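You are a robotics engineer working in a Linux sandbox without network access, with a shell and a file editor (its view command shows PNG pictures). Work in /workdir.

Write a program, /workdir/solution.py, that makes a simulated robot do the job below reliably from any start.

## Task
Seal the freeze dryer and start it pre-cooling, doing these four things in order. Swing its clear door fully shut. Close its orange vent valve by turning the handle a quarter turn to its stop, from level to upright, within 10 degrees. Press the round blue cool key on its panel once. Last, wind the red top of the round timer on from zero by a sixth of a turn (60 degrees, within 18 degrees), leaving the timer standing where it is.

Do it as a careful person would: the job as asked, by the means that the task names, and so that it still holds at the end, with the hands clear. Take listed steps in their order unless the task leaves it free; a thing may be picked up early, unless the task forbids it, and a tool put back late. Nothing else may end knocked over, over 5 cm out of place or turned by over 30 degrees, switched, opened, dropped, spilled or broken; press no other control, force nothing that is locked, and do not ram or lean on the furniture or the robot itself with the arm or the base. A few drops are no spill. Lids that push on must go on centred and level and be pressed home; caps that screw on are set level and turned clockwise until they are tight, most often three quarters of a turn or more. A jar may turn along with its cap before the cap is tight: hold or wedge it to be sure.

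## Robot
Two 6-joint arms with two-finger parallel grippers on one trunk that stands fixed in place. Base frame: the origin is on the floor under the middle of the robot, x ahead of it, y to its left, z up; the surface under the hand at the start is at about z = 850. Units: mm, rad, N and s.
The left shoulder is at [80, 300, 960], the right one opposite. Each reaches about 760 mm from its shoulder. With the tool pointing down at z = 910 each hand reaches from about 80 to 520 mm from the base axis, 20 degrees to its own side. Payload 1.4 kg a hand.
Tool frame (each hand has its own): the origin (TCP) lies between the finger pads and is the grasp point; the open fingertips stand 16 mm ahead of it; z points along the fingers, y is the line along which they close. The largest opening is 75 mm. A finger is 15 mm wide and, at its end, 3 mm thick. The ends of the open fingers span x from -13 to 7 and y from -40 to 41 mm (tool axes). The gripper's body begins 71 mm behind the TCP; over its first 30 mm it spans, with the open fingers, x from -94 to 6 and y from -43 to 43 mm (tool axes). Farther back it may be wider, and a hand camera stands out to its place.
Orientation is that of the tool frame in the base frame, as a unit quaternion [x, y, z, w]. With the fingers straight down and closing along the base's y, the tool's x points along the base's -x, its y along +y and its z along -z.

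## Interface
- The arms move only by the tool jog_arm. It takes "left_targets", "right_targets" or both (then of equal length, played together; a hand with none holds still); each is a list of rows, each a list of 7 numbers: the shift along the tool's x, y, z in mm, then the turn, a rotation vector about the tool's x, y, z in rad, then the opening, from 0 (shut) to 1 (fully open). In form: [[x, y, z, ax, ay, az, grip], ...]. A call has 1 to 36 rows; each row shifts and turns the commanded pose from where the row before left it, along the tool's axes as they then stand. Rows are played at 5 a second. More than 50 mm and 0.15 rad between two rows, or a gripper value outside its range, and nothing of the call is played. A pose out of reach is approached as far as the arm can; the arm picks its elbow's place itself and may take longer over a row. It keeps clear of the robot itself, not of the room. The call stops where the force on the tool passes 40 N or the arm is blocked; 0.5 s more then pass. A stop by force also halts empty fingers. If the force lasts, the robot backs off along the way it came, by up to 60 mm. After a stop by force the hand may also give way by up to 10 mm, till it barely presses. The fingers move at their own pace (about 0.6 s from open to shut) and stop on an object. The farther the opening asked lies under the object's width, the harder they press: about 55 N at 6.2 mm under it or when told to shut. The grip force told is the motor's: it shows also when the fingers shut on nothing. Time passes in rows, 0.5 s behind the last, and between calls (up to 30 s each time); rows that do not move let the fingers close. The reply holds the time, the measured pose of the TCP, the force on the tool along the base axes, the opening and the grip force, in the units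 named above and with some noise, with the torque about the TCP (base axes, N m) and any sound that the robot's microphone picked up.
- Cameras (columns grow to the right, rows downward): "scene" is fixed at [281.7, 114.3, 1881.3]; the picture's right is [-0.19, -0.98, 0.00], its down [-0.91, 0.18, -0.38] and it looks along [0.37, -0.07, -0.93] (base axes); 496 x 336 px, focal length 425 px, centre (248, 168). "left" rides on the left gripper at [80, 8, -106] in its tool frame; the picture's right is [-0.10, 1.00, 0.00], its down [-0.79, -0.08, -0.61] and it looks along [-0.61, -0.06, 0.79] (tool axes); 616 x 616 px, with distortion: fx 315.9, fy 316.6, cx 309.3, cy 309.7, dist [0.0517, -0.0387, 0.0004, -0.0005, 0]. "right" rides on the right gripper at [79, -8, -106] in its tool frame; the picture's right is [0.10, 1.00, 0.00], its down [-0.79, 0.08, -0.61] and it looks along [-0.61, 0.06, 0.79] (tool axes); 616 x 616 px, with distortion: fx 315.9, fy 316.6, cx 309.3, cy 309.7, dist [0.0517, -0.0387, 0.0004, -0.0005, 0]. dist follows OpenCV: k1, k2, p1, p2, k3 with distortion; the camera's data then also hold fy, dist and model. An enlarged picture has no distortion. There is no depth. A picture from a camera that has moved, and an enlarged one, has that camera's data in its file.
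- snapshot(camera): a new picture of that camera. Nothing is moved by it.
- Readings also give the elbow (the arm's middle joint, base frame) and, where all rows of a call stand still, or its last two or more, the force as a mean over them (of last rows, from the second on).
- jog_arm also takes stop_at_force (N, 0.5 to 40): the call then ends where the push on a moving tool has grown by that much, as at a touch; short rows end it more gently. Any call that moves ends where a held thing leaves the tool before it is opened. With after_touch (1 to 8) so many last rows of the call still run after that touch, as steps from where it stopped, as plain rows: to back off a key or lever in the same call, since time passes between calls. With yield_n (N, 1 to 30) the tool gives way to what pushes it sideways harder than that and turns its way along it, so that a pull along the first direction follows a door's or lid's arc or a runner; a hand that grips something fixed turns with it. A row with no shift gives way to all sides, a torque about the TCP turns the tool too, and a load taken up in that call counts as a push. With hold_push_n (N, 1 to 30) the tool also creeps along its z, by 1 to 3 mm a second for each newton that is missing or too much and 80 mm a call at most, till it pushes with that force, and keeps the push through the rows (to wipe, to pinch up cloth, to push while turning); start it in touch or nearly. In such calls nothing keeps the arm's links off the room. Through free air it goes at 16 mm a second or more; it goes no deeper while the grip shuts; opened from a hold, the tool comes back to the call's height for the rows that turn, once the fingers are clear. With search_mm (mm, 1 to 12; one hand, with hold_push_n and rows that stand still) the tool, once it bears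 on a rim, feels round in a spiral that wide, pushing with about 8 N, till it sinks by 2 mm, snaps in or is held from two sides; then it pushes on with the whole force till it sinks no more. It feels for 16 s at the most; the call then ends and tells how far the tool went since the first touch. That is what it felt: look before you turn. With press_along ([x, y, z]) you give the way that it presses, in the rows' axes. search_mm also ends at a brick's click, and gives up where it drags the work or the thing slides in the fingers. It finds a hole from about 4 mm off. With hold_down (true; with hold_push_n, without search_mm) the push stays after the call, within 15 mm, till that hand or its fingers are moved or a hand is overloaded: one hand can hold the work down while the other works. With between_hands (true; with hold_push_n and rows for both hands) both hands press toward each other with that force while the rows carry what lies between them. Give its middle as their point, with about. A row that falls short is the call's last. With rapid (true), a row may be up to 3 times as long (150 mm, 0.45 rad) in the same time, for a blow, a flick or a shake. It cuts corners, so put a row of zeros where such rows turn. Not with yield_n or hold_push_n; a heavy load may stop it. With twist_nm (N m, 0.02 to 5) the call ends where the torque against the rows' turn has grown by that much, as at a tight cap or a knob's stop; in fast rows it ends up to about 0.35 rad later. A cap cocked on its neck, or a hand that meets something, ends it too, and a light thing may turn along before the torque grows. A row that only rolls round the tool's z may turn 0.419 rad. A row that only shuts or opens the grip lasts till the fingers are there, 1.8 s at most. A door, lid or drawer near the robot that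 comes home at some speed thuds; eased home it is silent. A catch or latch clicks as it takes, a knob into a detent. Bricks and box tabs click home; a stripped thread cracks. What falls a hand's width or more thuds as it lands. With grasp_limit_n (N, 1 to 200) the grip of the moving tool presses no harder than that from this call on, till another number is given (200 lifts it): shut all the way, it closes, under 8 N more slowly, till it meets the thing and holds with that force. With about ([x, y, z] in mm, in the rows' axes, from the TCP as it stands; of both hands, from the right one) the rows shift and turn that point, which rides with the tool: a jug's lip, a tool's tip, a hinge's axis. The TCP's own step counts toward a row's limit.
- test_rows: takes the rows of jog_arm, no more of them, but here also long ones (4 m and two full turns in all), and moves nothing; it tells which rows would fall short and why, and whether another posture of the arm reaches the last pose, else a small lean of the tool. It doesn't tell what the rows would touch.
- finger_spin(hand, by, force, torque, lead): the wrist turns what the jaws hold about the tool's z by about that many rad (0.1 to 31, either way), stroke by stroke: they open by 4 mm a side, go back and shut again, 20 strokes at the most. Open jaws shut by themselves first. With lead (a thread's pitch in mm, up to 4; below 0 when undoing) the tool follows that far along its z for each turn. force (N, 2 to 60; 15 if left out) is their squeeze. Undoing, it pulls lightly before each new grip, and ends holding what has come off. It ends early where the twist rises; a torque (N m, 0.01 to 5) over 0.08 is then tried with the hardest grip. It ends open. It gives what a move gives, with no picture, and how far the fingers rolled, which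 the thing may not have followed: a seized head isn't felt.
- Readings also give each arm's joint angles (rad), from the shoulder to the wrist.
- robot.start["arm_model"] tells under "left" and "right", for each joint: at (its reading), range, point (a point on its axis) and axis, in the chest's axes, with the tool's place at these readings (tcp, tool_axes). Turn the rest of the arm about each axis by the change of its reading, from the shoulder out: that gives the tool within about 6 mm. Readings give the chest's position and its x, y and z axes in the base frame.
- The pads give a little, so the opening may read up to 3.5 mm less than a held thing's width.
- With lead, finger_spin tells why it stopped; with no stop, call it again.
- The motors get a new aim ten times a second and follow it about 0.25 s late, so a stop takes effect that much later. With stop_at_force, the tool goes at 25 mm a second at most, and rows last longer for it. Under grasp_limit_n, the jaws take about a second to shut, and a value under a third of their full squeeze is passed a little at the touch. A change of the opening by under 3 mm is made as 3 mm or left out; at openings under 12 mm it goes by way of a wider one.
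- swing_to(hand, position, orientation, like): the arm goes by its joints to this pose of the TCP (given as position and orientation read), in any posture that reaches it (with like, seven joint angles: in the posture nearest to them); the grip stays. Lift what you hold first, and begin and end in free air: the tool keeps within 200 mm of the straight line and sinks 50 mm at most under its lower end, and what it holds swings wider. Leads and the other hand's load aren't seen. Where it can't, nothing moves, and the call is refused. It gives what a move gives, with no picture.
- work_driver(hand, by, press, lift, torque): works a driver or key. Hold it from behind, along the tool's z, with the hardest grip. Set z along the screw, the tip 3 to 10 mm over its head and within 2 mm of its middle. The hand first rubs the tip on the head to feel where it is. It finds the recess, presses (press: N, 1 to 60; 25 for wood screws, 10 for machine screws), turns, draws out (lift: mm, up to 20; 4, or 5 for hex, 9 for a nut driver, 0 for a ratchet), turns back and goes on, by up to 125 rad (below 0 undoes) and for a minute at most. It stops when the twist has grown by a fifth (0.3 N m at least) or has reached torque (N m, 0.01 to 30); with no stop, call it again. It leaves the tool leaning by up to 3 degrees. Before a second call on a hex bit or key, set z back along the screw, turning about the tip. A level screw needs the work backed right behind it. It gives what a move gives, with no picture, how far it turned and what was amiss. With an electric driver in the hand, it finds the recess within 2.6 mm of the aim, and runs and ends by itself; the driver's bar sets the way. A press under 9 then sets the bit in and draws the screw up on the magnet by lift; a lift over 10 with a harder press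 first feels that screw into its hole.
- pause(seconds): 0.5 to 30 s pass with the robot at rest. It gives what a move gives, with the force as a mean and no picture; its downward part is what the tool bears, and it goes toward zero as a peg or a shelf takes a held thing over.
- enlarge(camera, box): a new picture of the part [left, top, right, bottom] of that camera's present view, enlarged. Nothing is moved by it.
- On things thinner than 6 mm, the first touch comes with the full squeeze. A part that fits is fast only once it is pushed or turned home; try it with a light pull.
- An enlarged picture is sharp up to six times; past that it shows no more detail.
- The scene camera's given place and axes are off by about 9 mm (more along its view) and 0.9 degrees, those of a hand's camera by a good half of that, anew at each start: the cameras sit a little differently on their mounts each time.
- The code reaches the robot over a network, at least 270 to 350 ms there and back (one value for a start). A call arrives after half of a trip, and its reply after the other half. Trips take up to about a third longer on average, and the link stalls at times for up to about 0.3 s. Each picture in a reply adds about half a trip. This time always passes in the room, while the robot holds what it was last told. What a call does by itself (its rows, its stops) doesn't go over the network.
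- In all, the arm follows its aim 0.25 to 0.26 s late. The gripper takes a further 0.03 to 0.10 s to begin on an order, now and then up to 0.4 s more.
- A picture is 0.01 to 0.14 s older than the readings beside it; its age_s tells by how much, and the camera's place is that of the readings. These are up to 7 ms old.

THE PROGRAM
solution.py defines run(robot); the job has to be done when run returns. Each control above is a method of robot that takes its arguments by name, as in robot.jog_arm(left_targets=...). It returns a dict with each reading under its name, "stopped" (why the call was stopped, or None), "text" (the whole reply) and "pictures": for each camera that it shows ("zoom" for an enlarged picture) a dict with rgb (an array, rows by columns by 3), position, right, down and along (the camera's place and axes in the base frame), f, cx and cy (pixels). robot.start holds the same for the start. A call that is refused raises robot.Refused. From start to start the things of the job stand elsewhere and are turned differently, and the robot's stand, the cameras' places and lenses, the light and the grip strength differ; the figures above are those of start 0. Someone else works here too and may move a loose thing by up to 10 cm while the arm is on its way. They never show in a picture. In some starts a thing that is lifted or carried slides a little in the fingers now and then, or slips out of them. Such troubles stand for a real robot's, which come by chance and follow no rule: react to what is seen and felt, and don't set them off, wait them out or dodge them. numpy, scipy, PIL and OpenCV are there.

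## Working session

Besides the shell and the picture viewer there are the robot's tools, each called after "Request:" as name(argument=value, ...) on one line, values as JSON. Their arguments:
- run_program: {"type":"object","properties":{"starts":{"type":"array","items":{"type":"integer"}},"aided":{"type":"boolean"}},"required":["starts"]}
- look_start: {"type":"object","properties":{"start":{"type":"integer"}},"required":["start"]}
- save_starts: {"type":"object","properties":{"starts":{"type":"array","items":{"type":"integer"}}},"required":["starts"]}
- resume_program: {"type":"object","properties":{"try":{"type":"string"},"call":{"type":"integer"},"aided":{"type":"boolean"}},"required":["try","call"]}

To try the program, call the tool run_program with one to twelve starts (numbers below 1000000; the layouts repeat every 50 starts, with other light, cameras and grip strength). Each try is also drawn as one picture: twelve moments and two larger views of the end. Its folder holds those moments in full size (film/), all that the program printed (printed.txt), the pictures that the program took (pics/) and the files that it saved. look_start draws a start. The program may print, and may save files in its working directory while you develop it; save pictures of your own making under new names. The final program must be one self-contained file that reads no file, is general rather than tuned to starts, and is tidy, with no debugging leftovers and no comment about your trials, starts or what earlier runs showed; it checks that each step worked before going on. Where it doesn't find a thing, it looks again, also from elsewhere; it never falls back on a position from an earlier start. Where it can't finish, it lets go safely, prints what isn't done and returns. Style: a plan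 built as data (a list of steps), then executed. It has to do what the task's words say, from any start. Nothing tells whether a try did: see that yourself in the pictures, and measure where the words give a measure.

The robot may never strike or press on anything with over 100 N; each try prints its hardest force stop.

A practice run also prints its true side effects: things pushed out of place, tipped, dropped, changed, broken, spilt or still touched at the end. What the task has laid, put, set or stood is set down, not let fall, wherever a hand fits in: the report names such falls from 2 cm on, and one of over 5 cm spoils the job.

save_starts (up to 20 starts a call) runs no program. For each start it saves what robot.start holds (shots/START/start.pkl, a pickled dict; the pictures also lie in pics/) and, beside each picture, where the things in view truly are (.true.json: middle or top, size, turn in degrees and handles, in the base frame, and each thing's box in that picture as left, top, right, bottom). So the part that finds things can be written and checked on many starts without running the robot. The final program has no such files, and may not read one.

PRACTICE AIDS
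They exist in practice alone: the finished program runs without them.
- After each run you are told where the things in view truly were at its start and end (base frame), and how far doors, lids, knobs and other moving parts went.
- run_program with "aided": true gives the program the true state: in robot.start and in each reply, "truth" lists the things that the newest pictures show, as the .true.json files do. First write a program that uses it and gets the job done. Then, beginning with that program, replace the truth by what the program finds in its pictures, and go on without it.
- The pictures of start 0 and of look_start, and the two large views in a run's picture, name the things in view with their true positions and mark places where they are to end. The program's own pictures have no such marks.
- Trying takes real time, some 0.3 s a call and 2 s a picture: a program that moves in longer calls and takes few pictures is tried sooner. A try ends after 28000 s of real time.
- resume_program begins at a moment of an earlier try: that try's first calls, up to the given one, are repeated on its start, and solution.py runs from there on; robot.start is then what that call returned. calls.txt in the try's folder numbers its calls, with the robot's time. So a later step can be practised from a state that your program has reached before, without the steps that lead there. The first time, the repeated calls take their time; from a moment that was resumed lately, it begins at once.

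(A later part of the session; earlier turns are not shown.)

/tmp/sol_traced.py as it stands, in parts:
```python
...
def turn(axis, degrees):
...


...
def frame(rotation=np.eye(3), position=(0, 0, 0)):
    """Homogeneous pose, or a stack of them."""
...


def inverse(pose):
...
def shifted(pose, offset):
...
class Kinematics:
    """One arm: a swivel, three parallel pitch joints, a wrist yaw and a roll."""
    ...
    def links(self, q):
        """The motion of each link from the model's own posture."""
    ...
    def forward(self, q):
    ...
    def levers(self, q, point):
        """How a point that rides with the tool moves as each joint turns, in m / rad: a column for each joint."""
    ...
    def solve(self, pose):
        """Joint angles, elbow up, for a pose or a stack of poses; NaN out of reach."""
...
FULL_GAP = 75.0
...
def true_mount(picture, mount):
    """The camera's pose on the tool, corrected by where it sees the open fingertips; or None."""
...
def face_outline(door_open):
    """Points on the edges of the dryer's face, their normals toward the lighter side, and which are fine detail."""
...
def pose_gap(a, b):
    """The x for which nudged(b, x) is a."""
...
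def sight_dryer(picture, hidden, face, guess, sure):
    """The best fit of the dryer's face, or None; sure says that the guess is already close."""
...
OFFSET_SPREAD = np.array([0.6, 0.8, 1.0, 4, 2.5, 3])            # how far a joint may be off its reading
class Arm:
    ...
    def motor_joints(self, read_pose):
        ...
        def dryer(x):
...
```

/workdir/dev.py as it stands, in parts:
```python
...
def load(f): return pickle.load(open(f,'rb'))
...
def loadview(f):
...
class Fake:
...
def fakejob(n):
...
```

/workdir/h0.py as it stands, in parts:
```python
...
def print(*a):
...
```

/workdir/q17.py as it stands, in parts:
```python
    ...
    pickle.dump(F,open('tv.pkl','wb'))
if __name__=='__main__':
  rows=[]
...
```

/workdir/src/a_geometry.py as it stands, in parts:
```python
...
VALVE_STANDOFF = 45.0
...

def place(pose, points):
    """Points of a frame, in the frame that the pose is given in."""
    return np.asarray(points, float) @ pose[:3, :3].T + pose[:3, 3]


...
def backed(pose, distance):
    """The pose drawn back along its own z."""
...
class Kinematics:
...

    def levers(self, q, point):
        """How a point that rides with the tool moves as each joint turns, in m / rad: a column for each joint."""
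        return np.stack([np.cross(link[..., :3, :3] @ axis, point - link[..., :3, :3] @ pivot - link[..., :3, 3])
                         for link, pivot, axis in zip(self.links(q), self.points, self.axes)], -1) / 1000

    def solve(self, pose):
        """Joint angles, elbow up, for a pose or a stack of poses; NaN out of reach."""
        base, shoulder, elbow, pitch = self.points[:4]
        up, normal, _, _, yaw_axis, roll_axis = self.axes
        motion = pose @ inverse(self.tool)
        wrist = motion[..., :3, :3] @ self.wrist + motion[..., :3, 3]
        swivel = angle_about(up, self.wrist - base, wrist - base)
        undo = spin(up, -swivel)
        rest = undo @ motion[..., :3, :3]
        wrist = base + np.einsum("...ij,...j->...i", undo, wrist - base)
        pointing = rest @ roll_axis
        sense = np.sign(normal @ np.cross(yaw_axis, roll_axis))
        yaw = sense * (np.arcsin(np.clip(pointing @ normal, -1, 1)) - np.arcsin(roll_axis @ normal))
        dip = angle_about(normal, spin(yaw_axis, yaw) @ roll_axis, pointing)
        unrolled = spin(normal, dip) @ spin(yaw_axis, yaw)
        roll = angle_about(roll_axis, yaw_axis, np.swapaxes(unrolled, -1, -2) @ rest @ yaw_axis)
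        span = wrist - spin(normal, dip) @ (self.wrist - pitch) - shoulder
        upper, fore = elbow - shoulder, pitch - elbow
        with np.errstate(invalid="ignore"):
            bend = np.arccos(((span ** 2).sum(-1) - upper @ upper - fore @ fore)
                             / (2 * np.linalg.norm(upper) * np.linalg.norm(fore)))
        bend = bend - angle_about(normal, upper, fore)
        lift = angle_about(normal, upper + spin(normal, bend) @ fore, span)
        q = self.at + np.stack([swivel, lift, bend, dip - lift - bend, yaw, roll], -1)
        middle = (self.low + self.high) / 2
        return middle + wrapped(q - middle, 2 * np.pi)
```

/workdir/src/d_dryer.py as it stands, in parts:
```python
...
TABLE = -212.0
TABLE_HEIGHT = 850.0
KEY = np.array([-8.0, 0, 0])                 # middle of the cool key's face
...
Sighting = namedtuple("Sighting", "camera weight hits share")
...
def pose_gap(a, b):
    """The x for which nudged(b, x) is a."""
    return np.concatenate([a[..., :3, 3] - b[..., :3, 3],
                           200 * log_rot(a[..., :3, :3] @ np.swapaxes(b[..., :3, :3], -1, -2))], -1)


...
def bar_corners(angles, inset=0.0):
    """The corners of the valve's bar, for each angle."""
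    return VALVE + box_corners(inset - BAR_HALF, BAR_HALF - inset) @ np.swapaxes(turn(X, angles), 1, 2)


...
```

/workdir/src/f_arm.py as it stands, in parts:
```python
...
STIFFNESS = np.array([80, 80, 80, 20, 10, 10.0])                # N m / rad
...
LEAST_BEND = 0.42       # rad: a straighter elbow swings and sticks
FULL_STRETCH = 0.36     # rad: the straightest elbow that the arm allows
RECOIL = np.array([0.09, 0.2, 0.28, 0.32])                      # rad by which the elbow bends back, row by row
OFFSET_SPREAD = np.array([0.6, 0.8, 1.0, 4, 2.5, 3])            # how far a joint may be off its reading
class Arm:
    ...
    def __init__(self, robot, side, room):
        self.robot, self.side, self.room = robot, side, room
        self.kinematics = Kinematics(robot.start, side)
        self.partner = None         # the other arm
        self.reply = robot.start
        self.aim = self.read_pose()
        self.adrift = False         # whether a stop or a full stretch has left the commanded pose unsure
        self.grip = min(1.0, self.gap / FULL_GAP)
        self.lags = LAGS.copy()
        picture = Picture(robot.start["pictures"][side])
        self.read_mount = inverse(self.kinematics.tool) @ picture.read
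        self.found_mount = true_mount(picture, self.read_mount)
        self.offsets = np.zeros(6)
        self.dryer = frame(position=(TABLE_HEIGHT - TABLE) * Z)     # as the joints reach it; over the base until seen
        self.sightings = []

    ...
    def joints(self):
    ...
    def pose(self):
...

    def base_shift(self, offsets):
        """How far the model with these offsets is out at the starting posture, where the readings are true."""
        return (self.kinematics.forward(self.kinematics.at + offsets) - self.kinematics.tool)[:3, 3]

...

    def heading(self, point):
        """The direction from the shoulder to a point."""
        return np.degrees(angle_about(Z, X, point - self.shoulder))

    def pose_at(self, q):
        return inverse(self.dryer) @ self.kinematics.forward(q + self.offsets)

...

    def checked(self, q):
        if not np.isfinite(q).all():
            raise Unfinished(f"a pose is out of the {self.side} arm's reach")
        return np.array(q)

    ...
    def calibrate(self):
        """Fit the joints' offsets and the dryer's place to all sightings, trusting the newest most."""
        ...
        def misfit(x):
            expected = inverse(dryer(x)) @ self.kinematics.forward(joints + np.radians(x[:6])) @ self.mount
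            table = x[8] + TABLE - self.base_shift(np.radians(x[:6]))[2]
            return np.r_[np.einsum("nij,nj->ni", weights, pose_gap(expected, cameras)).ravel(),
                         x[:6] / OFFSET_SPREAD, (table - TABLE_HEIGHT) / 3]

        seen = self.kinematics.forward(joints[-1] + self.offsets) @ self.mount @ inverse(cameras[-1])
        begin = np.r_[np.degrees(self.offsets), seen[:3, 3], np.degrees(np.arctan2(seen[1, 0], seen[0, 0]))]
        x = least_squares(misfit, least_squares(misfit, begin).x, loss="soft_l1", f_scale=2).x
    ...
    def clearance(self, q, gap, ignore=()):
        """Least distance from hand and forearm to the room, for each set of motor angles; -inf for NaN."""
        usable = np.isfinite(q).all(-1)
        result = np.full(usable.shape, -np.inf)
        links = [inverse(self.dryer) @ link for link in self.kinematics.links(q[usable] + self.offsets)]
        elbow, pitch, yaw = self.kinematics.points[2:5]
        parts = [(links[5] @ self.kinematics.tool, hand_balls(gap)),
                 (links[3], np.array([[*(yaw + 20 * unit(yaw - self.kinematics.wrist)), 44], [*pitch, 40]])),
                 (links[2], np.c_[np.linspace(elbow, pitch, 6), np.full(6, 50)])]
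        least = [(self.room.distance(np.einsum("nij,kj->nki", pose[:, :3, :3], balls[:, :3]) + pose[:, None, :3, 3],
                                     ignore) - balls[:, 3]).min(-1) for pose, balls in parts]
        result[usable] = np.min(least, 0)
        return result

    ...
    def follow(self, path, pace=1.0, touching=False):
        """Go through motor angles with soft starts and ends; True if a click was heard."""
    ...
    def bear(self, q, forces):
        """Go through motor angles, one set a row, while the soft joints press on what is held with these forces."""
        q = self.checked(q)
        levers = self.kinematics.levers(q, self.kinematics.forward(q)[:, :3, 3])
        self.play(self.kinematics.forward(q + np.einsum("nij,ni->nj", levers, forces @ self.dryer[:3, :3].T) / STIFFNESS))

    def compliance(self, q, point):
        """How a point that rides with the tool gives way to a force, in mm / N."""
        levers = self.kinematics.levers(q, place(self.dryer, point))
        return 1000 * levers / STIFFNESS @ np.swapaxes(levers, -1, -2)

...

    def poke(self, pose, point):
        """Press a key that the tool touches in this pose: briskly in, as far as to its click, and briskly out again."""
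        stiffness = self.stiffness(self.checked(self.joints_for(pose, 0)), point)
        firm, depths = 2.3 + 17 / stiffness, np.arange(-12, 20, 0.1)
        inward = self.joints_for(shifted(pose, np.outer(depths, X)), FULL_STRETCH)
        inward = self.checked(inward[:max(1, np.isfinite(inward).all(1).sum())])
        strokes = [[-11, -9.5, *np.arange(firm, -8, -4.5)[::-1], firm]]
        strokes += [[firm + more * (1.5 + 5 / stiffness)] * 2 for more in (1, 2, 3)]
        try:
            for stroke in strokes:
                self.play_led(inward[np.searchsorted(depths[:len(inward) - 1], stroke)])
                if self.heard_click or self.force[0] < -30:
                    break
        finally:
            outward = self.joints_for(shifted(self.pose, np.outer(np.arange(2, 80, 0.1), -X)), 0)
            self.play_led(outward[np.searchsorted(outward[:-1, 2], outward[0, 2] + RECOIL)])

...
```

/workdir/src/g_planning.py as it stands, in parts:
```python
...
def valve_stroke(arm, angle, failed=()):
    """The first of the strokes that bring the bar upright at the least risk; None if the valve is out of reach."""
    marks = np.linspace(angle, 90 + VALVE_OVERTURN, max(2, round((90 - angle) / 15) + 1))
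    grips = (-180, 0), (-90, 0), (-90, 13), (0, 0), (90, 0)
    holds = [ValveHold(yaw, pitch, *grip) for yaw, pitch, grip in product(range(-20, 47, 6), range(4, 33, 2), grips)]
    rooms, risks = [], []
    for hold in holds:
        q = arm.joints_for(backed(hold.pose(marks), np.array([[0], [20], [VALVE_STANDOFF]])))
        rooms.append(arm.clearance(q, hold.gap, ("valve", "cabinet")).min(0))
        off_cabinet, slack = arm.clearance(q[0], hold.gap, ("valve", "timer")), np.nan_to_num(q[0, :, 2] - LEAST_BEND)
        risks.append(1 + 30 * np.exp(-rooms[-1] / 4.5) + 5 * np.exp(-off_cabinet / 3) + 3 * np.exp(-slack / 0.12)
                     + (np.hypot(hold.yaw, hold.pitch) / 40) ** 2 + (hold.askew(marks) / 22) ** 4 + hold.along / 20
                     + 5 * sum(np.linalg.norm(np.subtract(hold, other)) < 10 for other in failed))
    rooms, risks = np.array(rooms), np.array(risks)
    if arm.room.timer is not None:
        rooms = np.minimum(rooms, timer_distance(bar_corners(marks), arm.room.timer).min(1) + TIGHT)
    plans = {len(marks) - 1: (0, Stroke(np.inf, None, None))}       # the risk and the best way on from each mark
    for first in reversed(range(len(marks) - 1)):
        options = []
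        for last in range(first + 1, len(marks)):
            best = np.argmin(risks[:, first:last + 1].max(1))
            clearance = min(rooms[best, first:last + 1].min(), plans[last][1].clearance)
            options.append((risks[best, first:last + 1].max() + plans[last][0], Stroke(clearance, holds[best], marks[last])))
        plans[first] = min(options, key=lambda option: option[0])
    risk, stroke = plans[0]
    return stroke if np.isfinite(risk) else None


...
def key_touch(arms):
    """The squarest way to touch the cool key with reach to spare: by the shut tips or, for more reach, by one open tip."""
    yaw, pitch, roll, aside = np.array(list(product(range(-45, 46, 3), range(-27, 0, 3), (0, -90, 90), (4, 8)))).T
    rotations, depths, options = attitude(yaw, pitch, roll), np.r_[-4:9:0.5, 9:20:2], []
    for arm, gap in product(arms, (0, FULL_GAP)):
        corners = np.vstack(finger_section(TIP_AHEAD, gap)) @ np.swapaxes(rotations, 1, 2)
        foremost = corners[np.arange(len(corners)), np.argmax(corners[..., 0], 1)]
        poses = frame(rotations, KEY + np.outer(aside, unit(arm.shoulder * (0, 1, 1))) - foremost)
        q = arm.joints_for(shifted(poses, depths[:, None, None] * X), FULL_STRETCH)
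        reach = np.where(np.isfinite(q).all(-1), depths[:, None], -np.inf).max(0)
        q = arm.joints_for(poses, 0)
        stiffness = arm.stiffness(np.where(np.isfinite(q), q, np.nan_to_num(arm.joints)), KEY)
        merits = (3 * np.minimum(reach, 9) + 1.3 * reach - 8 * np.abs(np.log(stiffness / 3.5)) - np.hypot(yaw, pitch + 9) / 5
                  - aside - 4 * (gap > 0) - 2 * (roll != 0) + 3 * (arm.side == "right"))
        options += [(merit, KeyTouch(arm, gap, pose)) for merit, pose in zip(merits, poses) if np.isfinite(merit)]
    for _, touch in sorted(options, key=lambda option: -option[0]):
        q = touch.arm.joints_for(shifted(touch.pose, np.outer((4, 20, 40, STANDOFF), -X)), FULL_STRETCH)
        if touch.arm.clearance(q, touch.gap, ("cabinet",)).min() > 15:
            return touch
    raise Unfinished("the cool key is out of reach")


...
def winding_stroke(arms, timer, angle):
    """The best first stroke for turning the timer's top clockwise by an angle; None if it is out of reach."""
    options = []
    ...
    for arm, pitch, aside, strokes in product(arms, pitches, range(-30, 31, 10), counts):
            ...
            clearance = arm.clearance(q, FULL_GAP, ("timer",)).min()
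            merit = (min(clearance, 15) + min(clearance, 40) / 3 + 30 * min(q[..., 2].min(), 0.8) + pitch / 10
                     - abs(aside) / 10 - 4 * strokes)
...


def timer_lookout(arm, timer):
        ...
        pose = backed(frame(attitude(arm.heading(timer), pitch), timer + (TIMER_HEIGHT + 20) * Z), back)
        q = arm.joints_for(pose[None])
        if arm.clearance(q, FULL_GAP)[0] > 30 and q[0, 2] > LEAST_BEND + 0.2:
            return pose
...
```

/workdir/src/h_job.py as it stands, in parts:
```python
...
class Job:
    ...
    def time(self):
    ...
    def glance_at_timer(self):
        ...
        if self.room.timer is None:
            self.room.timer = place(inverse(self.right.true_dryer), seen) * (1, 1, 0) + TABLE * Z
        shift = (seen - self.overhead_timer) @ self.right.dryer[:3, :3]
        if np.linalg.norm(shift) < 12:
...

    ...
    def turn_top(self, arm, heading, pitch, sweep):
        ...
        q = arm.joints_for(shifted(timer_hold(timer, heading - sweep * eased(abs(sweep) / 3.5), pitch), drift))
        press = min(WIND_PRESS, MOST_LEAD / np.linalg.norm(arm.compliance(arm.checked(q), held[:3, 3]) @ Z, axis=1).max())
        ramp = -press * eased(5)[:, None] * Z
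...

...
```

```bash
cd /workdir; cat > q26.py <<'EOF'
exec(open('dev.py').read())
from multiprocessing import Pool
def one(d):
    n=int(d.split('start')[1])%50; j=fakejob(n); D=j.left.dryer.copy(); out={'left':[],'right':[]}; prev={}
    fs=sorted(glob.glob(d+'/v*.pkl'))
    for i,f in enumerate(fs):
        rec=load(f); v,T=loadview(f); side=rec[5]; a=j.left if side=='left' else j.right
        if not rec[3] and not d.startswith('runs/04'): continue
        s=sight_dryer(v.picture,v.hidden,face_outline(i<2),v.camera,True)
        if s is None: continue
        if a.found_mount is None: a.found_mount=true_mount(v.picture,a.read_mount)
        out[side].append((a.motor_joints(v.picture.read@inverse(a.read_mount)),s.camera,s.weight))
    return [(d,n,a.side,a.kinematics,a.mount,D,out[a.side]) for a in j.arms]
ds=sorted(glob.glob('runs/04[01]_*')+glob.glob('runs/03[567]_*'))
with Pool(8) as p: R=sum(p.map(one,ds),[])
pickle.dump([(d,n,s,m,D,o) for d,n,s,k,m,D,o in R],open('sight.pkl','wb'))
EOF
nproc; time OMP_NUM_THREADS=1 python3 q26.py
cat > q27.py <<'EOF'
exec(open('dev.py').read())
R=load('sight.pkl')
def jac(k,q,point):
    L=k.links(q); return np.concatenate([k.levers(q,point),np.stack([l[...,:3,:3]@ax for l,ax in zip(L,k.axes)],-1)],-2)
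def M0(k,q,d,c,lam): return shifted(k.forward(q+d),c)
def mk(at,w=1.0):
    def M(k,q,d,c,lam):
        a=q+d*at; J=jac(k,a,k.forward(a)[...,:3,3]); J=J*np.array([1,1,1,w,w,w])[:,None]
        st=(np.swapaxes(J,-1,-2)@np.linalg.solve(J@np.swapaxes(J,-1,-2)+lam**2*np.eye(6),np.r_[c/1000,0,0,0][:,None]*np.ones((len(q),1,1))))[...,0]
        return k.forward(q+d+st)
    return M
def fit(item,M,lam,freec=False):
    d,n,side,mount,D,o=item; k=Kinematics(Fake(n).start,side)
    q=np.array([x[0] for x in o]); C=np.array([x[1] for x in o]); W=np.array([x[2] for x in o])
    def gap(x):
        dl=np.radians(x[:6]); c=-(k.forward(k.at+dl)-k.tool)[:3,3]+(x[10:13] if freec else 0)
        E=inverse(D@frame(turn(Z,x[9]),x[6:9]))@M(k,q,dl,c,lam)@mount
        return pose_gap(E,C)
    def mis(x): return np.r_[np.einsum('nij,nj->ni',W,gap(x)).ravel(),x[:6]/OFFSET_SPREAD,x[8]/3,x[10:]/10]
    f=least_squares(mis,np.zeros(13),loss='soft_l1',f_scale=2); return f,gap(f.x),q
if __name__=='__main__':
  for it in R:
    if it[0].startswith('runs/04') and len(it[5])>8:
        print(it[0],it[2],len(it[5]))
        for name,M,lam,fc in [('M0',M0,0,0)]+[(f'at{at} l{l} c{fc}',mk(at),l,fc) for at in (0,1) for l in (0.003,0.007,0.01,0.014) for fc in (0,1)]:
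            f,g,q=fit(it,M,lam,fc); print('  %-16s cost %6.1f'%(name,f.cost),'max',np.abs(g).max(0)[:3].round(1),f.x.round(1))
EOF
python3 q27.py
```

```text
2
runs/040_start0 left 20
  M0               cost   59.0 max [6.5 5.  3. ] [-0.   1.6 -3.2  6.   0.1  1.5 -1.5 -2.1  0.2 -0.3  0.   0.   0. ]
  at0 l0.003 c0    cost   28.2 max [1.8 4.4 1.9] [ 0.2  1.1 -0.   3.2  0.2  1.4 -0.7 -0.4 -0.1 -0.3  0.   0.   0. ]
  at0 l0.003 c1    cost   27.6 max [1.8 4.3 1.9] [ 0.2  1.1 -0.1  3.3  0.3  1.3  6.4  9.   0.1 -0.3  7.5  9.  -0.1]
  at0 l0.007 c0    cost   28.2 max [1.8 4.4 1.9] [ 0.1  1.1  0.2  3.   0.2  1.4 -0.1  0.4 -0.2 -0.2  0.   0.   0. ]
  at0 l0.007 c1    cost   27.4 max [1.7 4.3 1.9] [ 0.2  1.   0.1  3.1  0.3  1.2  7.3  9.7  0.1 -0.3  8.4  9.4 -0.1]
  at0 l0.01 c0     cost   28.5 max [1.8 4.4 1.9] [-0.   1.1  0.4  2.9  0.2  1.4  0.6  1.5 -0.2 -0.1  0.   0.   0. ]
  at0 l0.01 c1     cost   27.6 max [1.6 4.3 1.9] [ 0.2  1.   0.3  3.   0.3  1.2  8.3 10.4 -0.  -0.3  9.4  9.9 -0.2]
  at0 l0.014 c0    cost   29.8 max [1.8 4.5 2. ] [-0.2  1.1  0.6  2.7  0.2  1.4  1.5  3.  -0.4  0.   0.   0.   0. ]
  at0 l0.014 c1    cost   28.6 max [2.  4.4 2. ] [ 0.2  1.   0.5  2.8  0.3  1.2  9.6 11.4 -0.1 -0.3 11.  10.5 -0.2]
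  at1 l0.003 c0    cost   28.2 max [1.8 4.4 1.9] [ 0.1  1.2  0.1  3.1  0.2  1.5 -0.5 -0.3 -0.  -0.3  0.   0.   0. ]
  at1 l0.003 c1    cost   28.1 max [1.9 4.3 1.9] [ 0.1  1.2  0.1  3.1  0.2  1.5  3.1  4.5 -0.1 -0.3  3.4  4.3 -0.1]
  at1 l0.007 c0    cost   28.1 max [1.8 4.4 1.9] [ 0.   1.2  0.1  3.1  0.2  1.5  0.1  0.8 -0.1 -0.2  0.   0.   0. ]
  at1 l0.007 c1    cost   27.9 max [1.8 4.4 1.9] [ 0.1  1.2  0.1  3.1  0.2  1.5  4.   5.  -0.1 -0.3  4.4  4.7 -0.1]
  at1 l0.01 c0     cost   28.5 max [1.7 4.5 1.9] [-0.1  1.1  0.3  3.   0.2  1.5  0.8  1.9 -0.1 -0.1  0.   0.   0. ]
  at1 l0.01 c1     cost   28.1 max [1.8 4.5 1.9] [ 0.1  1.2  0.2  3.   0.2  1.5  4.9  5.6 -0.2 -0.3  5.5  5.1 -0.1]
  at1 l0.014 c0    cost   29.7 max [1.6 4.6 1.9] [-0.3  1.1  0.4  2.9  0.2  1.5  1.6  3.4 -0.2  0.1  0.   0.   0. ]
  at1 l0.014 c1    cost   29.1 max [1.7 4.6 1.9] [ 0.1  1.1  0.4  2.9  0.2  1.5  6.2  6.5 -0.3 -0.4  7.1  5.6 -0.2]
runs/040_start28 left 19
  M0               cost   68.2 max [8.5 2.9 9.1] [-0.   0.9 -1.9  5.9  2.1  5.1  5.4  1.1 -1.9  0.1  0.   0.   0. ]
  at0 l0.003 c0    cost   34.6 max [1.6 4.6 6.6] [ 1.1  0.5  1.   3.4  2.2  5.   1.  -3.4 -2.4 -0.8  0.   0.   0. ]
  at0 l0.003 c1    cost   32.4 max [1.7 3.3 5.1] [ 0.3  0.4  1.2  3.3  2.3  4.8 12.9 21.8 -0.5  0.1  8.1 18.4  1.7]
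  at0 l0.007 c0    cost   35.0 max [1.6 4.8 6.6] [ 1.   0.5  1.2  3.3  2.2  5.   1.4 -2.6 -2.5 -0.8  0.   0.   0. ]
  at0 l0.007 c1    cost   32.9 max [1.7 3.5 4.9] [ 0.3  0.4  1.3  3.2  2.3  4.8 13.3 22.2 -0.6  0.1  8.7 18.7  1.7]
  at0 l0.01 c0     cost   35.7 max [1.6 5.  6.5] [ 0.9  0.5  1.3  3.1  2.2  5.   1.8 -1.8 -2.5 -0.7  0.   0.   0. ]
  at0 l0.01 c1     cost   33.7 max [1.6 3.7 4.8] [ 0.3  0.3  1.4  3.1  2.3  4.8 13.8 22.6 -0.6  0.1  9.2 18.9  1.7]
  at0 l0.014 c0    cost   37.0 max [2.  5.4 6.4] [ 0.8  0.4  1.5  3.   2.2  5.   2.4 -0.5 -2.7 -0.5  0.   0.   0. ]
  at0 l0.014 c1    cost   35.3 max [1.9 4.1 4.7] [ 0.3  0.3  1.6  2.9  2.3  4.8 14.3 23.1 -0.7  0.1  9.9 19.1  1.7]
  at1 l0.003 c0    cost   34.8 max [1.6 5.2 6.9] [ 0.8  0.5  1.   3.4  2.2  5.1  2.  -1.  -2.4 -0.6  0.   0.   0. ]
  at1 l0.003 c1    cost   33.6 max [1.6 4.7 6.4] [ 0.2  0.5  1.   3.4  2.2  5.1  9.6 15.  -0.7 -0.1  4.8 11.6  1.7]
  at1 l0.007 c0    cost   35.3 max [1.6 5.4 6.9] [ 0.7  0.5  1.1  3.3  2.2  5.1  2.3 -0.4 -2.4 -0.6  0.   0.   0. ]
  at1 l0.007 c1    cost   34.2 max [1.6 4.8 6.4] [ 0.2  0.5  1.1  3.3  2.2  5.1 10.  15.3 -0.8 -0.1  5.3 11.9  1.7]
  at1 l0.01 c0     cost   36.0 max [1.9 5.6 6.8] [ 0.6  0.5  1.2  3.2  2.2  5.1  2.6  0.4 -2.5 -0.5  0.   0.   0. ]
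  at1 l0.01 c1     cost   34.9 max [1.9 5.1 6.3] [ 0.2  0.5  1.2  3.3  2.1  5.1 10.4 15.7 -0.9 -0.1  5.8 12.1  1.7]
  at1 l0.014 c0    cost   37.3 max [2.3 6.  6.8] [ 0.5  0.5  1.3  3.1  2.2  5.1  3.   1.5 -2.6 -0.4  0.   0.   0. ]
  at1 l0.014 c1    cost   36.4 max [2.3 5.4 6.2] [ 0.2  0.5  1.3  3.1  2.1  5.1 10.9 16.3 -0.9 -0.1  6.6 12.5  1.7]
runs/041_start0 right 17
  M0               cost   92.5 max [ 7.4  4.4 11.6] [-0.   1.6 -8.7  0.9  1.3 -3.7 -2.9 -0.   0.8 -0.7  0.   0.   0. ]
  at0 l0.003 c0    cost   36.0 max [5.4 4.5 5.7] [ -2.1   0.4   0.1  -6.6   1.8  -4.   14.2 -17.7   0.3  -3.2   0.    0.    0. ]
  at0 l0.003 c1    cost   28.6 max [4.2 3.3 8.9] [ 0.1  0.9 -1.6 -5.5  1.4 -3.7 14.5 -5.4  0.5 -0.7 12.6 -4.5  0.2]
  at0 l0.007 c0    cost   32.3 max [5.6 4.  6.3] [ -1.5   0.4   0.   -6.7   1.7  -4.   10.8 -13.5   0.1  -2.5   0.    0.    0. ]
  at0 l0.007 c1    cost   27.7 max [4.4 3.2 8.6] [ 0.1  0.8 -1.4 -5.7  1.4 -3.8 11.5 -4.9  0.6 -0.7  9.5 -3.5  0.4]
  at0 l0.01 c0     cost   29.5 max [5.7 3.4 6.8] [-0.8  0.5 -0.2 -6.5  1.6 -3.9  6.8 -8.5 -0.1 -1.7  0.   0.   0. ]
  at0 l0.01 c1     cost   27.8 max [4.7 3.  8.2] [ 0.   0.8 -1.1 -5.9  1.4 -3.8  7.5 -4.2  0.6 -0.7  5.5 -2.2  0.7]
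  at0 l0.014 c0    cost   32.8 max [5.5 2.6 7.7] [ 0.1  0.7 -1.2 -5.8  1.4 -3.8  0.7 -2.  -0.2 -0.6  0.   0.   0. ]
  at0 l0.014 c1    cost   32.6 max [5.8 2.7 7.5] [-0.   0.7 -0.9 -6.   1.4 -3.9 -0.1 -2.7  0.8 -0.8 -1.8  0.6  1.3]
  at1 l0.003 c0    cost   34.3 max [4.8 2.8 7.7] [-0.9  0.7  1.2 -8.1  1.3 -3.7  8.5 -9.8 -0.8 -1.7  0.   0.   0. ]
  at1 l0.003 c1    cost   28.3 max [3.9 3.3 8.7] [-0.1  0.9 -1.2 -6.   1.3 -3.7 13.3  1.9  0.4 -0.8 10.4  4.6  0.3]
  at1 l0.007 c0    cost   31.3 max [5.  2.8 7.7] [-0.8  0.7  0.8 -7.7  1.3 -3.7  7.5 -9.  -0.7 -1.5  0.   0.   0. ]
  at1 l0.007 c1    cost   26.8 max [4.1 3.2 8.5] [-0.1  0.9 -1.2 -5.9  1.3 -3.7 10.6  2.4  0.5 -0.8  7.9  5.5  0.5]
  at1 l0.01 c0     cost   28.8 max [5.3 2.6 7.7] [-0.6  0.7  0.3 -7.2  1.3 -3.7  5.7 -7.4 -0.7 -1.3  0.   0.   0. ]
  at1 l0.01 c1     cost   26.6 max [4.7 3.  8.1] [-0.1  0.8 -1.  -6.1  1.3 -3.7  6.1  2.8  0.6 -0.8  3.6  6.6  0.9]
  at1 l0.014 c0    cost   32.5 max [5.8 2.3 8. ] [ 0.1  0.8 -0.6 -6.5  1.2 -3.7  0.8 -2.1 -0.6 -0.5  0.   0.   0. ]
  at1 l0.014 c1    cost   31.6 max [5.8 2.5 7.4] [-0.2  0.8 -0.1 -6.9  1.2 -3.7 -3.7  3.9  0.7 -0.8 -6.1  9.1  1.8]
runs/041_start12 right 17
  M0               cost 2166.7 max [349.9 262.5  11. ] [-0.   1.  -0.2 -0.3 -0.4  0.3  1.9 -1.4  1.3  0.3  0.   0.   0. ]
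  at0 l0.003 c0    cost 2166.7 max [349.9 262.5  11. ] [ 0.   1.  -0.2 -0.3 -0.4  0.3  1.8 -1.3  1.3  0.3  0.   0.   0. ]
  at0 l0.003 c1    cost 2166.6 max [349.9 262.5  11.1] [-0.   1.  -0.2 -0.3 -0.4  0.3  1.7 -1.2  0.2  0.3 -0.1  0.3 -1.3]
  at0 l0.007 c0    cost 2166.7 max [349.8 262.5  11. ] [ 0.   1.  -0.2 -0.2 -0.4  0.3  1.7 -1.1  1.3  0.3  0.   0.   0. ]
  at0 l0.007 c1    cost 2166.6 max [349.8 262.5  11.1] [-0.   1.  -0.2 -0.2 -0.4  0.3  1.3 -1.1  0.1  0.3 -0.6  0.4 -1.3]
  at0 l0.01 c0     cost 2166.7 max [349.8 262.5  11. ] [ 0.1  1.  -0.2 -0.2 -0.4  0.3  1.5 -1.   1.3  0.3  0.   0.   0. ]
  at0 l0.01 c1     cost 2166.5 max [349.8 262.5  11.1] [-0.   1.  -0.2 -0.2 -0.4  0.3  0.6 -0.9  0.1  0.3 -1.2  0.6 -1.3]
  at0 l0.014 c0    cost 2166.7 max [349.7 262.5  11. ] [ 0.1  1.  -0.3 -0.2 -0.4  0.3  1.3 -0.7  1.3  0.4  0.   0.   0. ]
  at0 l0.014 c1    cost 2166.4 max [349.7 262.6  11.1] [-0.   1.  -0.4 -0.1 -0.4  0.3 -0.1 -0.4  0.1  0.3 -2.   1.1 -1.4]
  at1 l0.003 c0    cost 2166.7 max [349.9 262.5  11. ] [ 0.   1.  -0.2 -0.3 -0.4  0.3  1.8 -1.4  1.3  0.3  0.   0.   0. ]
  at1 l0.003 c1    cost 2166.6 max [349.8 262.4  11.1] [-0.   0.9 -0.2 -0.2 -0.4  0.3  2.  -1.2  0.1  0.3  0.2  0.3 -1.3]
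  at1 l0.007 c0    cost 2166.7 max [349.8 262.5  11. ] [ 0.   1.  -0.2 -0.2 -0.4  0.3  1.6 -1.3  1.3  0.3  0.   0.   0. ]
  at1 l0.007 c1    cost 2166.6 max [349.8 262.5  11.1] [-0.   1.  -0.2 -0.2 -0.4  0.3  1.5 -1.1  0.   0.3 -0.3  0.4 -1.4]
  at1 l0.01 c0     cost 2166.7 max [349.8 262.5  11. ] [ 0.1  1.  -0.2 -0.2 -0.4  0.3  1.5 -1.1  1.3  0.3  0.   0.   0. ]
  at1 l0.01 c1     cost 2166.6 max [349.8 262.5  11.2] [-0.   1.  -0.2 -0.2 -0.4  0.3  0.9 -1.   0.   0.3 -0.8  0.5 -1.4]
  at1 l0.014 c0    cost 2166.7 max [349.7 262.5  11. ] [ 0.1  1.  -0.3 -0.1 -0.4  0.3  1.2 -0.8  1.3  0.4  0.   0.   0. ]
  at1 l0.014 c1    cost 2166.5 max [349.7 262.5  11.2] [-0.   1.  -0.4 -0.1 -0.4  0.3  0.2 -0.6  0.   0.3 -1.6  1.  -1.4]
runs/041_start20 right 16
  M0               cost   56.7 max [7.1 5.9 7. ] [-0.   0.8 -3.5  7.3 -1.  -0.5  0.1  0.6  1.2 -0.6  0.   0.   0. ]
  at0 l0.003 c0    cost   32.9 max [10.5  4.7  4.9] [ 0.5  0.4  0.5  3.7 -0.9 -0.6  0.2  2.   0.5 -0.2  0.   0.   0. ]
  at0 l0.003 c1    cost   32.5 max [10.6  4.8  5. ] [ 0.   0.4  0.7  3.4 -0.9 -0.6  2.1 -3.5 -0.1 -0.7 -0.9 -2.  -0.4]
  at0 l0.007 c0    cost   33.6 max [10.7  4.5  4.9] [ 0.5  0.4  0.6  3.5 -0.9 -0.6  0.6  1.5  0.4 -0.3  0.   0.   0. ]
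  at0 l0.007 c1    cost   33.2 max [10.8  4.7  4.9] [ 0.   0.4  0.9  3.3 -0.9 -0.6  2.4 -3.8 -0.1 -0.7 -0.5 -2.2 -0.3]
  at0 l0.01 c0     cost   34.7 max [10.9  4.4  4.9] [ 0.4  0.3  0.8  3.4 -1.  -0.6  1.   0.9  0.3 -0.3  0.   0.   0. ]
  at0 l0.01 c1     cost   34.4 max [11.   4.5  4.8] [ 0.   0.3  1.   3.2 -0.9 -0.6  2.7 -4.  -0.1 -0.7 -0.2 -2.3 -0.3]
  at0 l0.014 c0    cost   36.8 max [11.1  4.2  4.9] [ 0.3  0.3  1.   3.2 -1.  -0.6  1.5 -0.1  0.2 -0.4  0.   0.   0. ]
  at0 l0.014 c1    cost   36.7 max [11.2  4.3  4.8] [ 0.   0.3  1.1  3.1 -0.9 -0.6  3.  -4.1 -0.  -0.7  0.2 -2.2 -0.2]
  at1 l0.003 c0    cost   32.5 max [10.1  4.8  5.8] [ 0.4  0.6  0.   4.  -1.  -0.5  0.7  1.2  0.4 -0.3  0.   0.   0. ]
  at1 l0.003 c1    cost   31.6 max [9.9 5.5 4.5] [  0.3   0.5   0.2   3.9  -1.   -0.5   9.6 -15.8   0.   -0.4   8.9 -15.5  -0.5]
  at1 l0.007 c0    cost   33.4 max [10.3  4.7  5.8] [ 0.3  0.5  0.1  3.9 -1.  -0.5  1.   0.6  0.3 -0.4  0.   0.   0. ]
  at1 l0.007 c1    cost   32.5 max [10.   5.4  4.3] [  0.3   0.5   0.3   3.8  -1.   -0.5  10.5 -17.    0.   -0.3   9.8 -16.6  -0.5]
  at1 l0.01 c0     cost   34.7 max [10.4  4.5  5.8] [ 0.2  0.5  0.2  3.8 -1.  -0.5  1.3  0.1  0.2 -0.4  0.   0.   0. ]
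  at1 l0.01 c1     cost   33.7 max [10.2  5.4  4. ] [  0.3   0.4   0.4   3.7  -1.   -0.5  11.3 -18.3   0.1  -0.3  10.9 -17.8  -0.4]
  at1 l0.014 c0    cost   36.9 max [10.6  4.4  5.8] [ 0.2  0.5  0.3  3.8 -1.  -0.5  1.5 -0.5  0.1 -0.5  0.   0.   0. ]
  at1 l0.014 c1    cost   35.9 max [10.3  5.3  3.8] [  0.3   0.4   0.5   3.6  -1.   -0.5  12.3 -20.    0.1  -0.3  12.2 -19.4  -0.4]
real	0m16.025s
user	0m29.549s
sys	0m0.983s
```

```bash
cd /workdir; cp -r src /tmp/src_037; python3 - <<'EOF'
def sub(f,a,b):
    s=open(f).read(); assert s.count(a)==1,(f,a,s.count(a)); open(f,'w').write(s.replace(a,b))
f='src/a_geometry.py'
sub(f,'''    def levers(self, q, point):
        """How a point that rides with the tool moves as each joint turns, in m / rad: a column for each joint."""
        return np.stack([np.cross(link[..., :3, :3] @ axis, point - link[..., :3, :3] @ pivot - link[..., :3, 3])
                         for link, pivot, axis in zip(self.links(q), self.points, self.axes)], -1) / 1000
''','''    def jacobian(self, q, point=(0, 0, 0)):
        """How a point of the tool moves, in m / rad, and how the tool turns: a column for each joint."""
        links = np.stack(self.links(q), -3)
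        axes, pivots = ((links[..., :3, :3] @ vectors[..., None])[..., 0] for vectors in (self.axes, self.points))
        tool = links[..., -1:, :, :] @ self.tool
        arms = (tool[..., :3, :3] @ np.asarray(point, float)[..., None, :, None])[..., 0] + tool[..., :3, 3]
        return transposed(np.concatenate([np.cross(axes, arms - pivots - links[..., :3, 3]) / 1000, axes], -1))

    def true_joints(self, q, offsets):
        """The joints' true angles at these readings.

        Each joint is off by its own amount. The shift that this would give the tool in the starting posture is
        taken out again, but to first order only: near full stretch the tool falls short by the rest.
        """
        shift = np.r_[(self.tool - self.forward(self.at + offsets))[:3, 3] / 1000, 0, 0, 0]
        jacobian = self.jacobian(q + offsets)
        return q + offsets + transposed(jacobian) @ inverse(jacobian @ transposed(jacobian) + 1e-4 * np.eye(6)) @ shift
''')
sub(f,'''def place(pose, points):''','''def transposed(matrix):
    return np.swapaxes(matrix, -1, -2)


def place(pose, points):''')
sub(f,"np.swapaxes(unrolled, -1, -2)","transposed(unrolled)")
sub('src/d_dryer.py',"np.swapaxes(b[..., :3, :3], -1, -2)","transposed(b[..., :3, :3])")
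sub('src/d_dryer.py',"np.swapaxes(turn(X, angles), 1, 2)","transposed(turn(X, angles))")
sub('src/g_planning.py',"np.swapaxes(rotations, 1, 2)","transposed(rotations)")
f='src/f_arm.py'
sub(f,'''# as the joints reach it; over the base until seen''','''# its pose in the base frame, once seen''')
s=open(f).read()
a=s.index('    def base_shift('); b=s.index('    def heading(')
s=s[:a]+s[b:]
a=s.index('    def pose_at('); b=s.index('    def checked(')
s=s[:a]+'''    def true_joints(self, q):
        return self.kinematics.true_joints(q, self.offsets)

    def pose_at(self, q):
        return inverse(self.dryer) @ self.kinematics.forward(self.true_joints(q))

    def gearing(self, q):
        """The true joints at these motor angles, and how they follow the elbow's motor."""
        true, further = self.true_joints(np.stack([q, q + 0.001 * ELBOW]))
        return true, (further - true) / 0.001

    def bend(self, q):
        """The elbow's bend as far as it is of use: the true elbow may be straighter than its motor, or cease to follow."""
        true, gearing = self.gearing(q)
        return np.min([q[..., 2], true[..., 2] + 0.04, LEAST_BEND + 0.8 * q[..., 2] * (gearing[..., 2] - 0.3)], 0)

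    def joints_for(self, pose, least_bend=LEAST_BEND):
        """Motor angles for a true pose or a stack of them; NaN where the arm cannot stand well."""
        result = self.kinematics.solve(self.dryer @ pose)
        reached = np.isfinite(result).all(-1)
        wanted = result[reached]
        q = wanted - self.offsets + np.maximum(0.7 - wanted[:, 2:3], 0) * ELBOW
        for _ in range(8):
            true, gearing = self.gearing(q)
            miss = wanted - true
            if not (np.abs(miss) > 1e-4).any():
                break
            q = q + miss + (ELBOW - gearing) * miss[:, 2:3] / np.maximum(gearing[:, 2:3], 0.2)
        within = (q > self.kinematics.low + 0.04) & (q < self.kinematics.high - 0.04) & (np.abs(miss) < 0.002)
        result[...] = np.nan
        result[reached] = np.where((within.all(1) & (self.bend(q) > least_bend))[:, None], q, np.nan)
        return result

'''+s[b:]
open(f,'w').write(s)
sub(f,'''            expected = inverse(dryer(x)) @ self.kinematics.forward(joints + np.radians(x[:6])) @ self.mount
            table = x[8] + TABLE - self.base_shift(np.radians(x[:6]))[2]
            return np.r_[np.einsum("nij,nj->ni", weights, pose_gap(expected, cameras)).ravel(),
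                         x[:6] / OFFSET_SPREAD, (table - TABLE_HEIGHT) / 3]

        seen = self.kinematics.forward(joints[-1] + self.offsets) @ self.mount @ inverse(cameras[-1])
''','''            tools = self.kinematics.forward(self.kinematics.true_joints(joints, np.radians(x[:6])))
            misses = pose_gap(inverse(dryer(x)) @ tools @ self.mount, cameras)
            return np.r_[np.einsum("nij,nj->ni", weights, misses).ravel(),
                         x[:6] / OFFSET_SPREAD, (x[8] + TABLE - TABLE_HEIGHT) / 3]

        seen = self.dryer @ self.pose_at(joints[-1]) @ self.mount @ inverse(cameras[-1])
''')
sub(f,"self.kinematics.links(q[usable] + self.offsets)","self.kinematics.links(self.true_joints(q[usable]))")
sub(f,'''        levers = self.kinematics.levers(q, self.kinematics.forward(q)[:, :3, 3])
''','''        levers = self.kinematics.jacobian(self.true_joints(q))[:, :3]
''')
s=open(f).read()
a=s.index('    def compliance('); b=s.index('    def poke(')
s=s[:a]+'''    def compliance(self, q, point=(0, 0, 0)):
        """How a point of the tool gives way to a force, in mm / N."""
        true, gearing = self.gearing(q)
        levers = self.kinematics.jacobian(true, point)[..., :3, :]
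        return 1000 * levers @ (np.eye(6) + (gearing - ELBOW)[..., None] * ELBOW) / STIFFNESS @ transposed(levers)

    def stiffness(self, pose, point):
        """By how many N / mm the tool's push along x grows, in this pose, on a point that holds it fast."""
        compliance = self.compliance(self.joints_for(pose, 0), (inverse(pose) @ np.r_[point, 1])[..., :3])
        return inverse(compliance)[..., 0, 0]

'''+s[b:]
open(f,'w').write(s)
sub(f,"stiffness = self.stiffness(self.checked(self.joints_for(pose, 0)), point)","stiffness = self.checked(self.stiffness(pose, point))")
sub(f,'''RECOIL = ''','''ELBOW = np.eye(6)[2]
RECOIL = ''')
f='src/g_planning.py'
sub(f,'''        q = arm.joints_for(poses, 0)
        stiffness = arm.stiffness(np.where(np.isfinite(q), q, np.nan_to_num(arm.joints)), KEY)
''','''        stiffness = arm.stiffness(poses, KEY)
''')
sub(f,'''    rooms, risks = [], []
    for hold in holds:
        q = arm.joints_for(backed(hold.pose(marks), np.array([[0], [20], [VALVE_STANDOFF]])))
        rooms.append(arm.clearance(q, hold.gap, ("valve", "cabinet")).min(0))
        off_cabinet, slack = arm.clearance(q[0], hold.gap, ("valve", "timer")), np.nan_to_num(q[0, :, 2] - LEAST_BEND)
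''','''    ways = arm.joints_for(np.array([backed(hold.pose(marks), np.array([[0], [20], [VALVE_STANDOFF]])) for hold in holds]))
    rooms, risks = [], []
    for hold, q, slack in zip(holds, ways, np.nan_to_num(arm.bend(ways[:, 0]) - LEAST_BEND)):
        rooms.append(arm.clearance(q, hold.gap, ("valve", "cabinet")).min(0))
        off_cabinet = arm.clearance(q[0], hold.gap, ("valve", "timer"))
''')
sub(f,"30 * min(q[..., 2].min(), 0.8)","30 * min(arm.bend(q).min(), 0.8)")
sub(f,'''        q = arm.joints_for(pose[None])
        if arm.clearance(q, FULL_GAP)[0] > 30 and q[0, 2] > LEAST_BEND + 0.2:''','''        if arm.clearance(arm.joints_for(pose[None], LEAST_BEND + 0.2), FULL_GAP)[0] > 30:''')
f='src/h_job.py'
sub(f,"self.right.true_dryer","self.right.dryer")
sub(f,"arm.compliance(arm.checked(q), held[:3, 3])","arm.compliance(arm.checked(q))")
EOF
grep -n "levers\|base_shift\|true_dryer" src/*.py trace.py dev.py
cat > q28.py <<'EOF'
exec(open('dev.py').read())
R=load('sight.pkl')
def caljob(n,run=None):
    j=fakejob(n)
    for d,m,side,mount,D,o in R:
        if m==n and d.startswith('runs/03'):
            a=j.left if side=='left' else j.right; a.found_mount=mount
            a.sightings=[(q,Sighting(c,w,0,0)) for q,c,w in o]; a.calibrate()
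    return j
if __name__=='__main__':
  for n in map(int,sys.argv[1:]):
    j=caljob(n); t=time.time()
    try:
        k=key_touch(j.arms); a=k.arm; d=k.pose[:3,2]
        dep=np.arange(-4,30,.5); q=a.joints_for(shifted(k.pose,dep[:,None]*X),FULL_STRETCH); ok=np.isfinite(q).all(1); q0=q[8]
        s=f"{a.side} gap {k.gap} yaw {np.degrees(np.arctan2(d[1],d[0])):.0f} pitch {-np.degrees(np.arcsin(d[2])):.0f} reach {dep[ok].max()} k {a.stiffness(k.pose,KEY):.1f} b {q0[2]:.2f} true {a.true_joints(q0)[2]:.2f} err {np.abs(pose_gap(a.pose_at(q0),k.pose)).max():.3f}"
    except Unfinished as e: s=str(e)
    t1=time.time(); v=valve_stroke(j.right,0)
    print(n,j.left.dryer[:3,3].round(),j.right.dryer[:3,3].round(),s,'%.1fs'%(t1-t),'|',v and (round(v[0],1),tuple(v[1]),round(v[2])),'%.1fs'%(time.time()-t1))
EOF
python3 q28.py 0 11 12 13 17 20 28 25 4 5
```

```text
src/f_arm.py:256:        levers = self.kinematics.jacobian(self.true_joints(q))[:, :3]
src/f_arm.py:257:        self.play(self.kinematics.forward(q + np.einsum("nij,ni->nj", levers, forces @ self.dryer[:3, :3].T) / STIFFNESS))
src/f_arm.py:262:        levers = self.kinematics.jacobian(true, point)[..., :3, :]
src/f_arm.py:263:        return 1000 * levers @ (np.eye(6) + (gearing - ELBOW)[..., None] * ELBOW) / STIFFNESS @ transposed(levers)
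0 [ 795.  -35. 1062.] [ 799.  -32. 1061.] the cool key is out of reach 1.9s | (np.float64(-7.0), (22, 4, -90, 0), 32) 3.7s
11 [ 805.  -23. 1062.] [ 802.  -31. 1061.] right gap 75.0 yaw -3 pitch -15 reach 13.5 k 11.1 b 0.87 true 0.69 err 0.020 1.1s | (np.float64(17.6), (4, 18, 0, 0), 96) 4.2s
12 [ 806.  -22. 1062.] [ 803.  -33. 1062.] right gap 75.0 yaw -3 pitch -12 reach 11.0 k 11.8 b 0.67 true 0.66 err 0.032 1.0s | (np.float64(17.5), (10, 18, -90, 0), 96) 4.0s
13 [ 806.  -21. 1062.] [ 802.  -31. 1063.] right gap 75.0 yaw -3 pitch -12 reach 9.0 k 11.6 b 0.62 true 0.66 err 0.017 1.3s | (np.float64(4.1), (-2, 18, 0, 0), 32) 4.2s
17 [ 792.  -37. 1062.] [ 803.  -31. 1063.] right gap 75.0 yaw -3 pitch -15 reach 5.5 k 17.2 b 0.57 true 0.69 err 0.044 1.4s | (np.float64(16.9), (10, 18, 0, 0), 96) 4.2s
20 [ 798.  -26. 1062.] [ 801.  -32. 1062.] right gap 75.0 yaw -3 pitch -12 reach 13.0 k 10.2 b 0.86 true 0.68 err 0.039 1.0s | (np.float64(17.6), (4, 18, 0, 0), 96) 4.1s
28 [ 804.   21. 1060.] [ 799.   21. 1063.] left gap 75.0 yaw -30 pitch -18 reach 8.5 k 17.2 b 0.83 true 0.60 err 0.004 0.8s | (np.float64(8.0), (22, 4, -90, 13), 48) 3.7s
25 [ 744.  -36. 1062.] [ 752.  -35. 1063.] left gap 0 yaw -9 pitch -18 reach 19.0 k 3.4 b 0.79 true 0.88 err 0.017 8.0s | (np.float64(17.6), (4, 18, 0, 0), 96) 5.0s
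4 [ 755.  -23. 1062.] [ 750.  -29. 1061.] right gap 0 yaw 6 pitch -12 reach 29.5 k 3.4 b 0.98 true 1.09 err 0.020 6.5s | (np.float64(17.7), (4, 18, -90, 0), 96) 5.4s
5 [ 755.   73. 1062.] [ 753.   71. 1063.] left gap 0 yaw -6 pitch -12 reach 29.5 k 3.4 b 1.25 true 1.19 err 0.033 4.6s | (np.float64(16.9), (10, 18, 0, 0), 96) 4.7s
```

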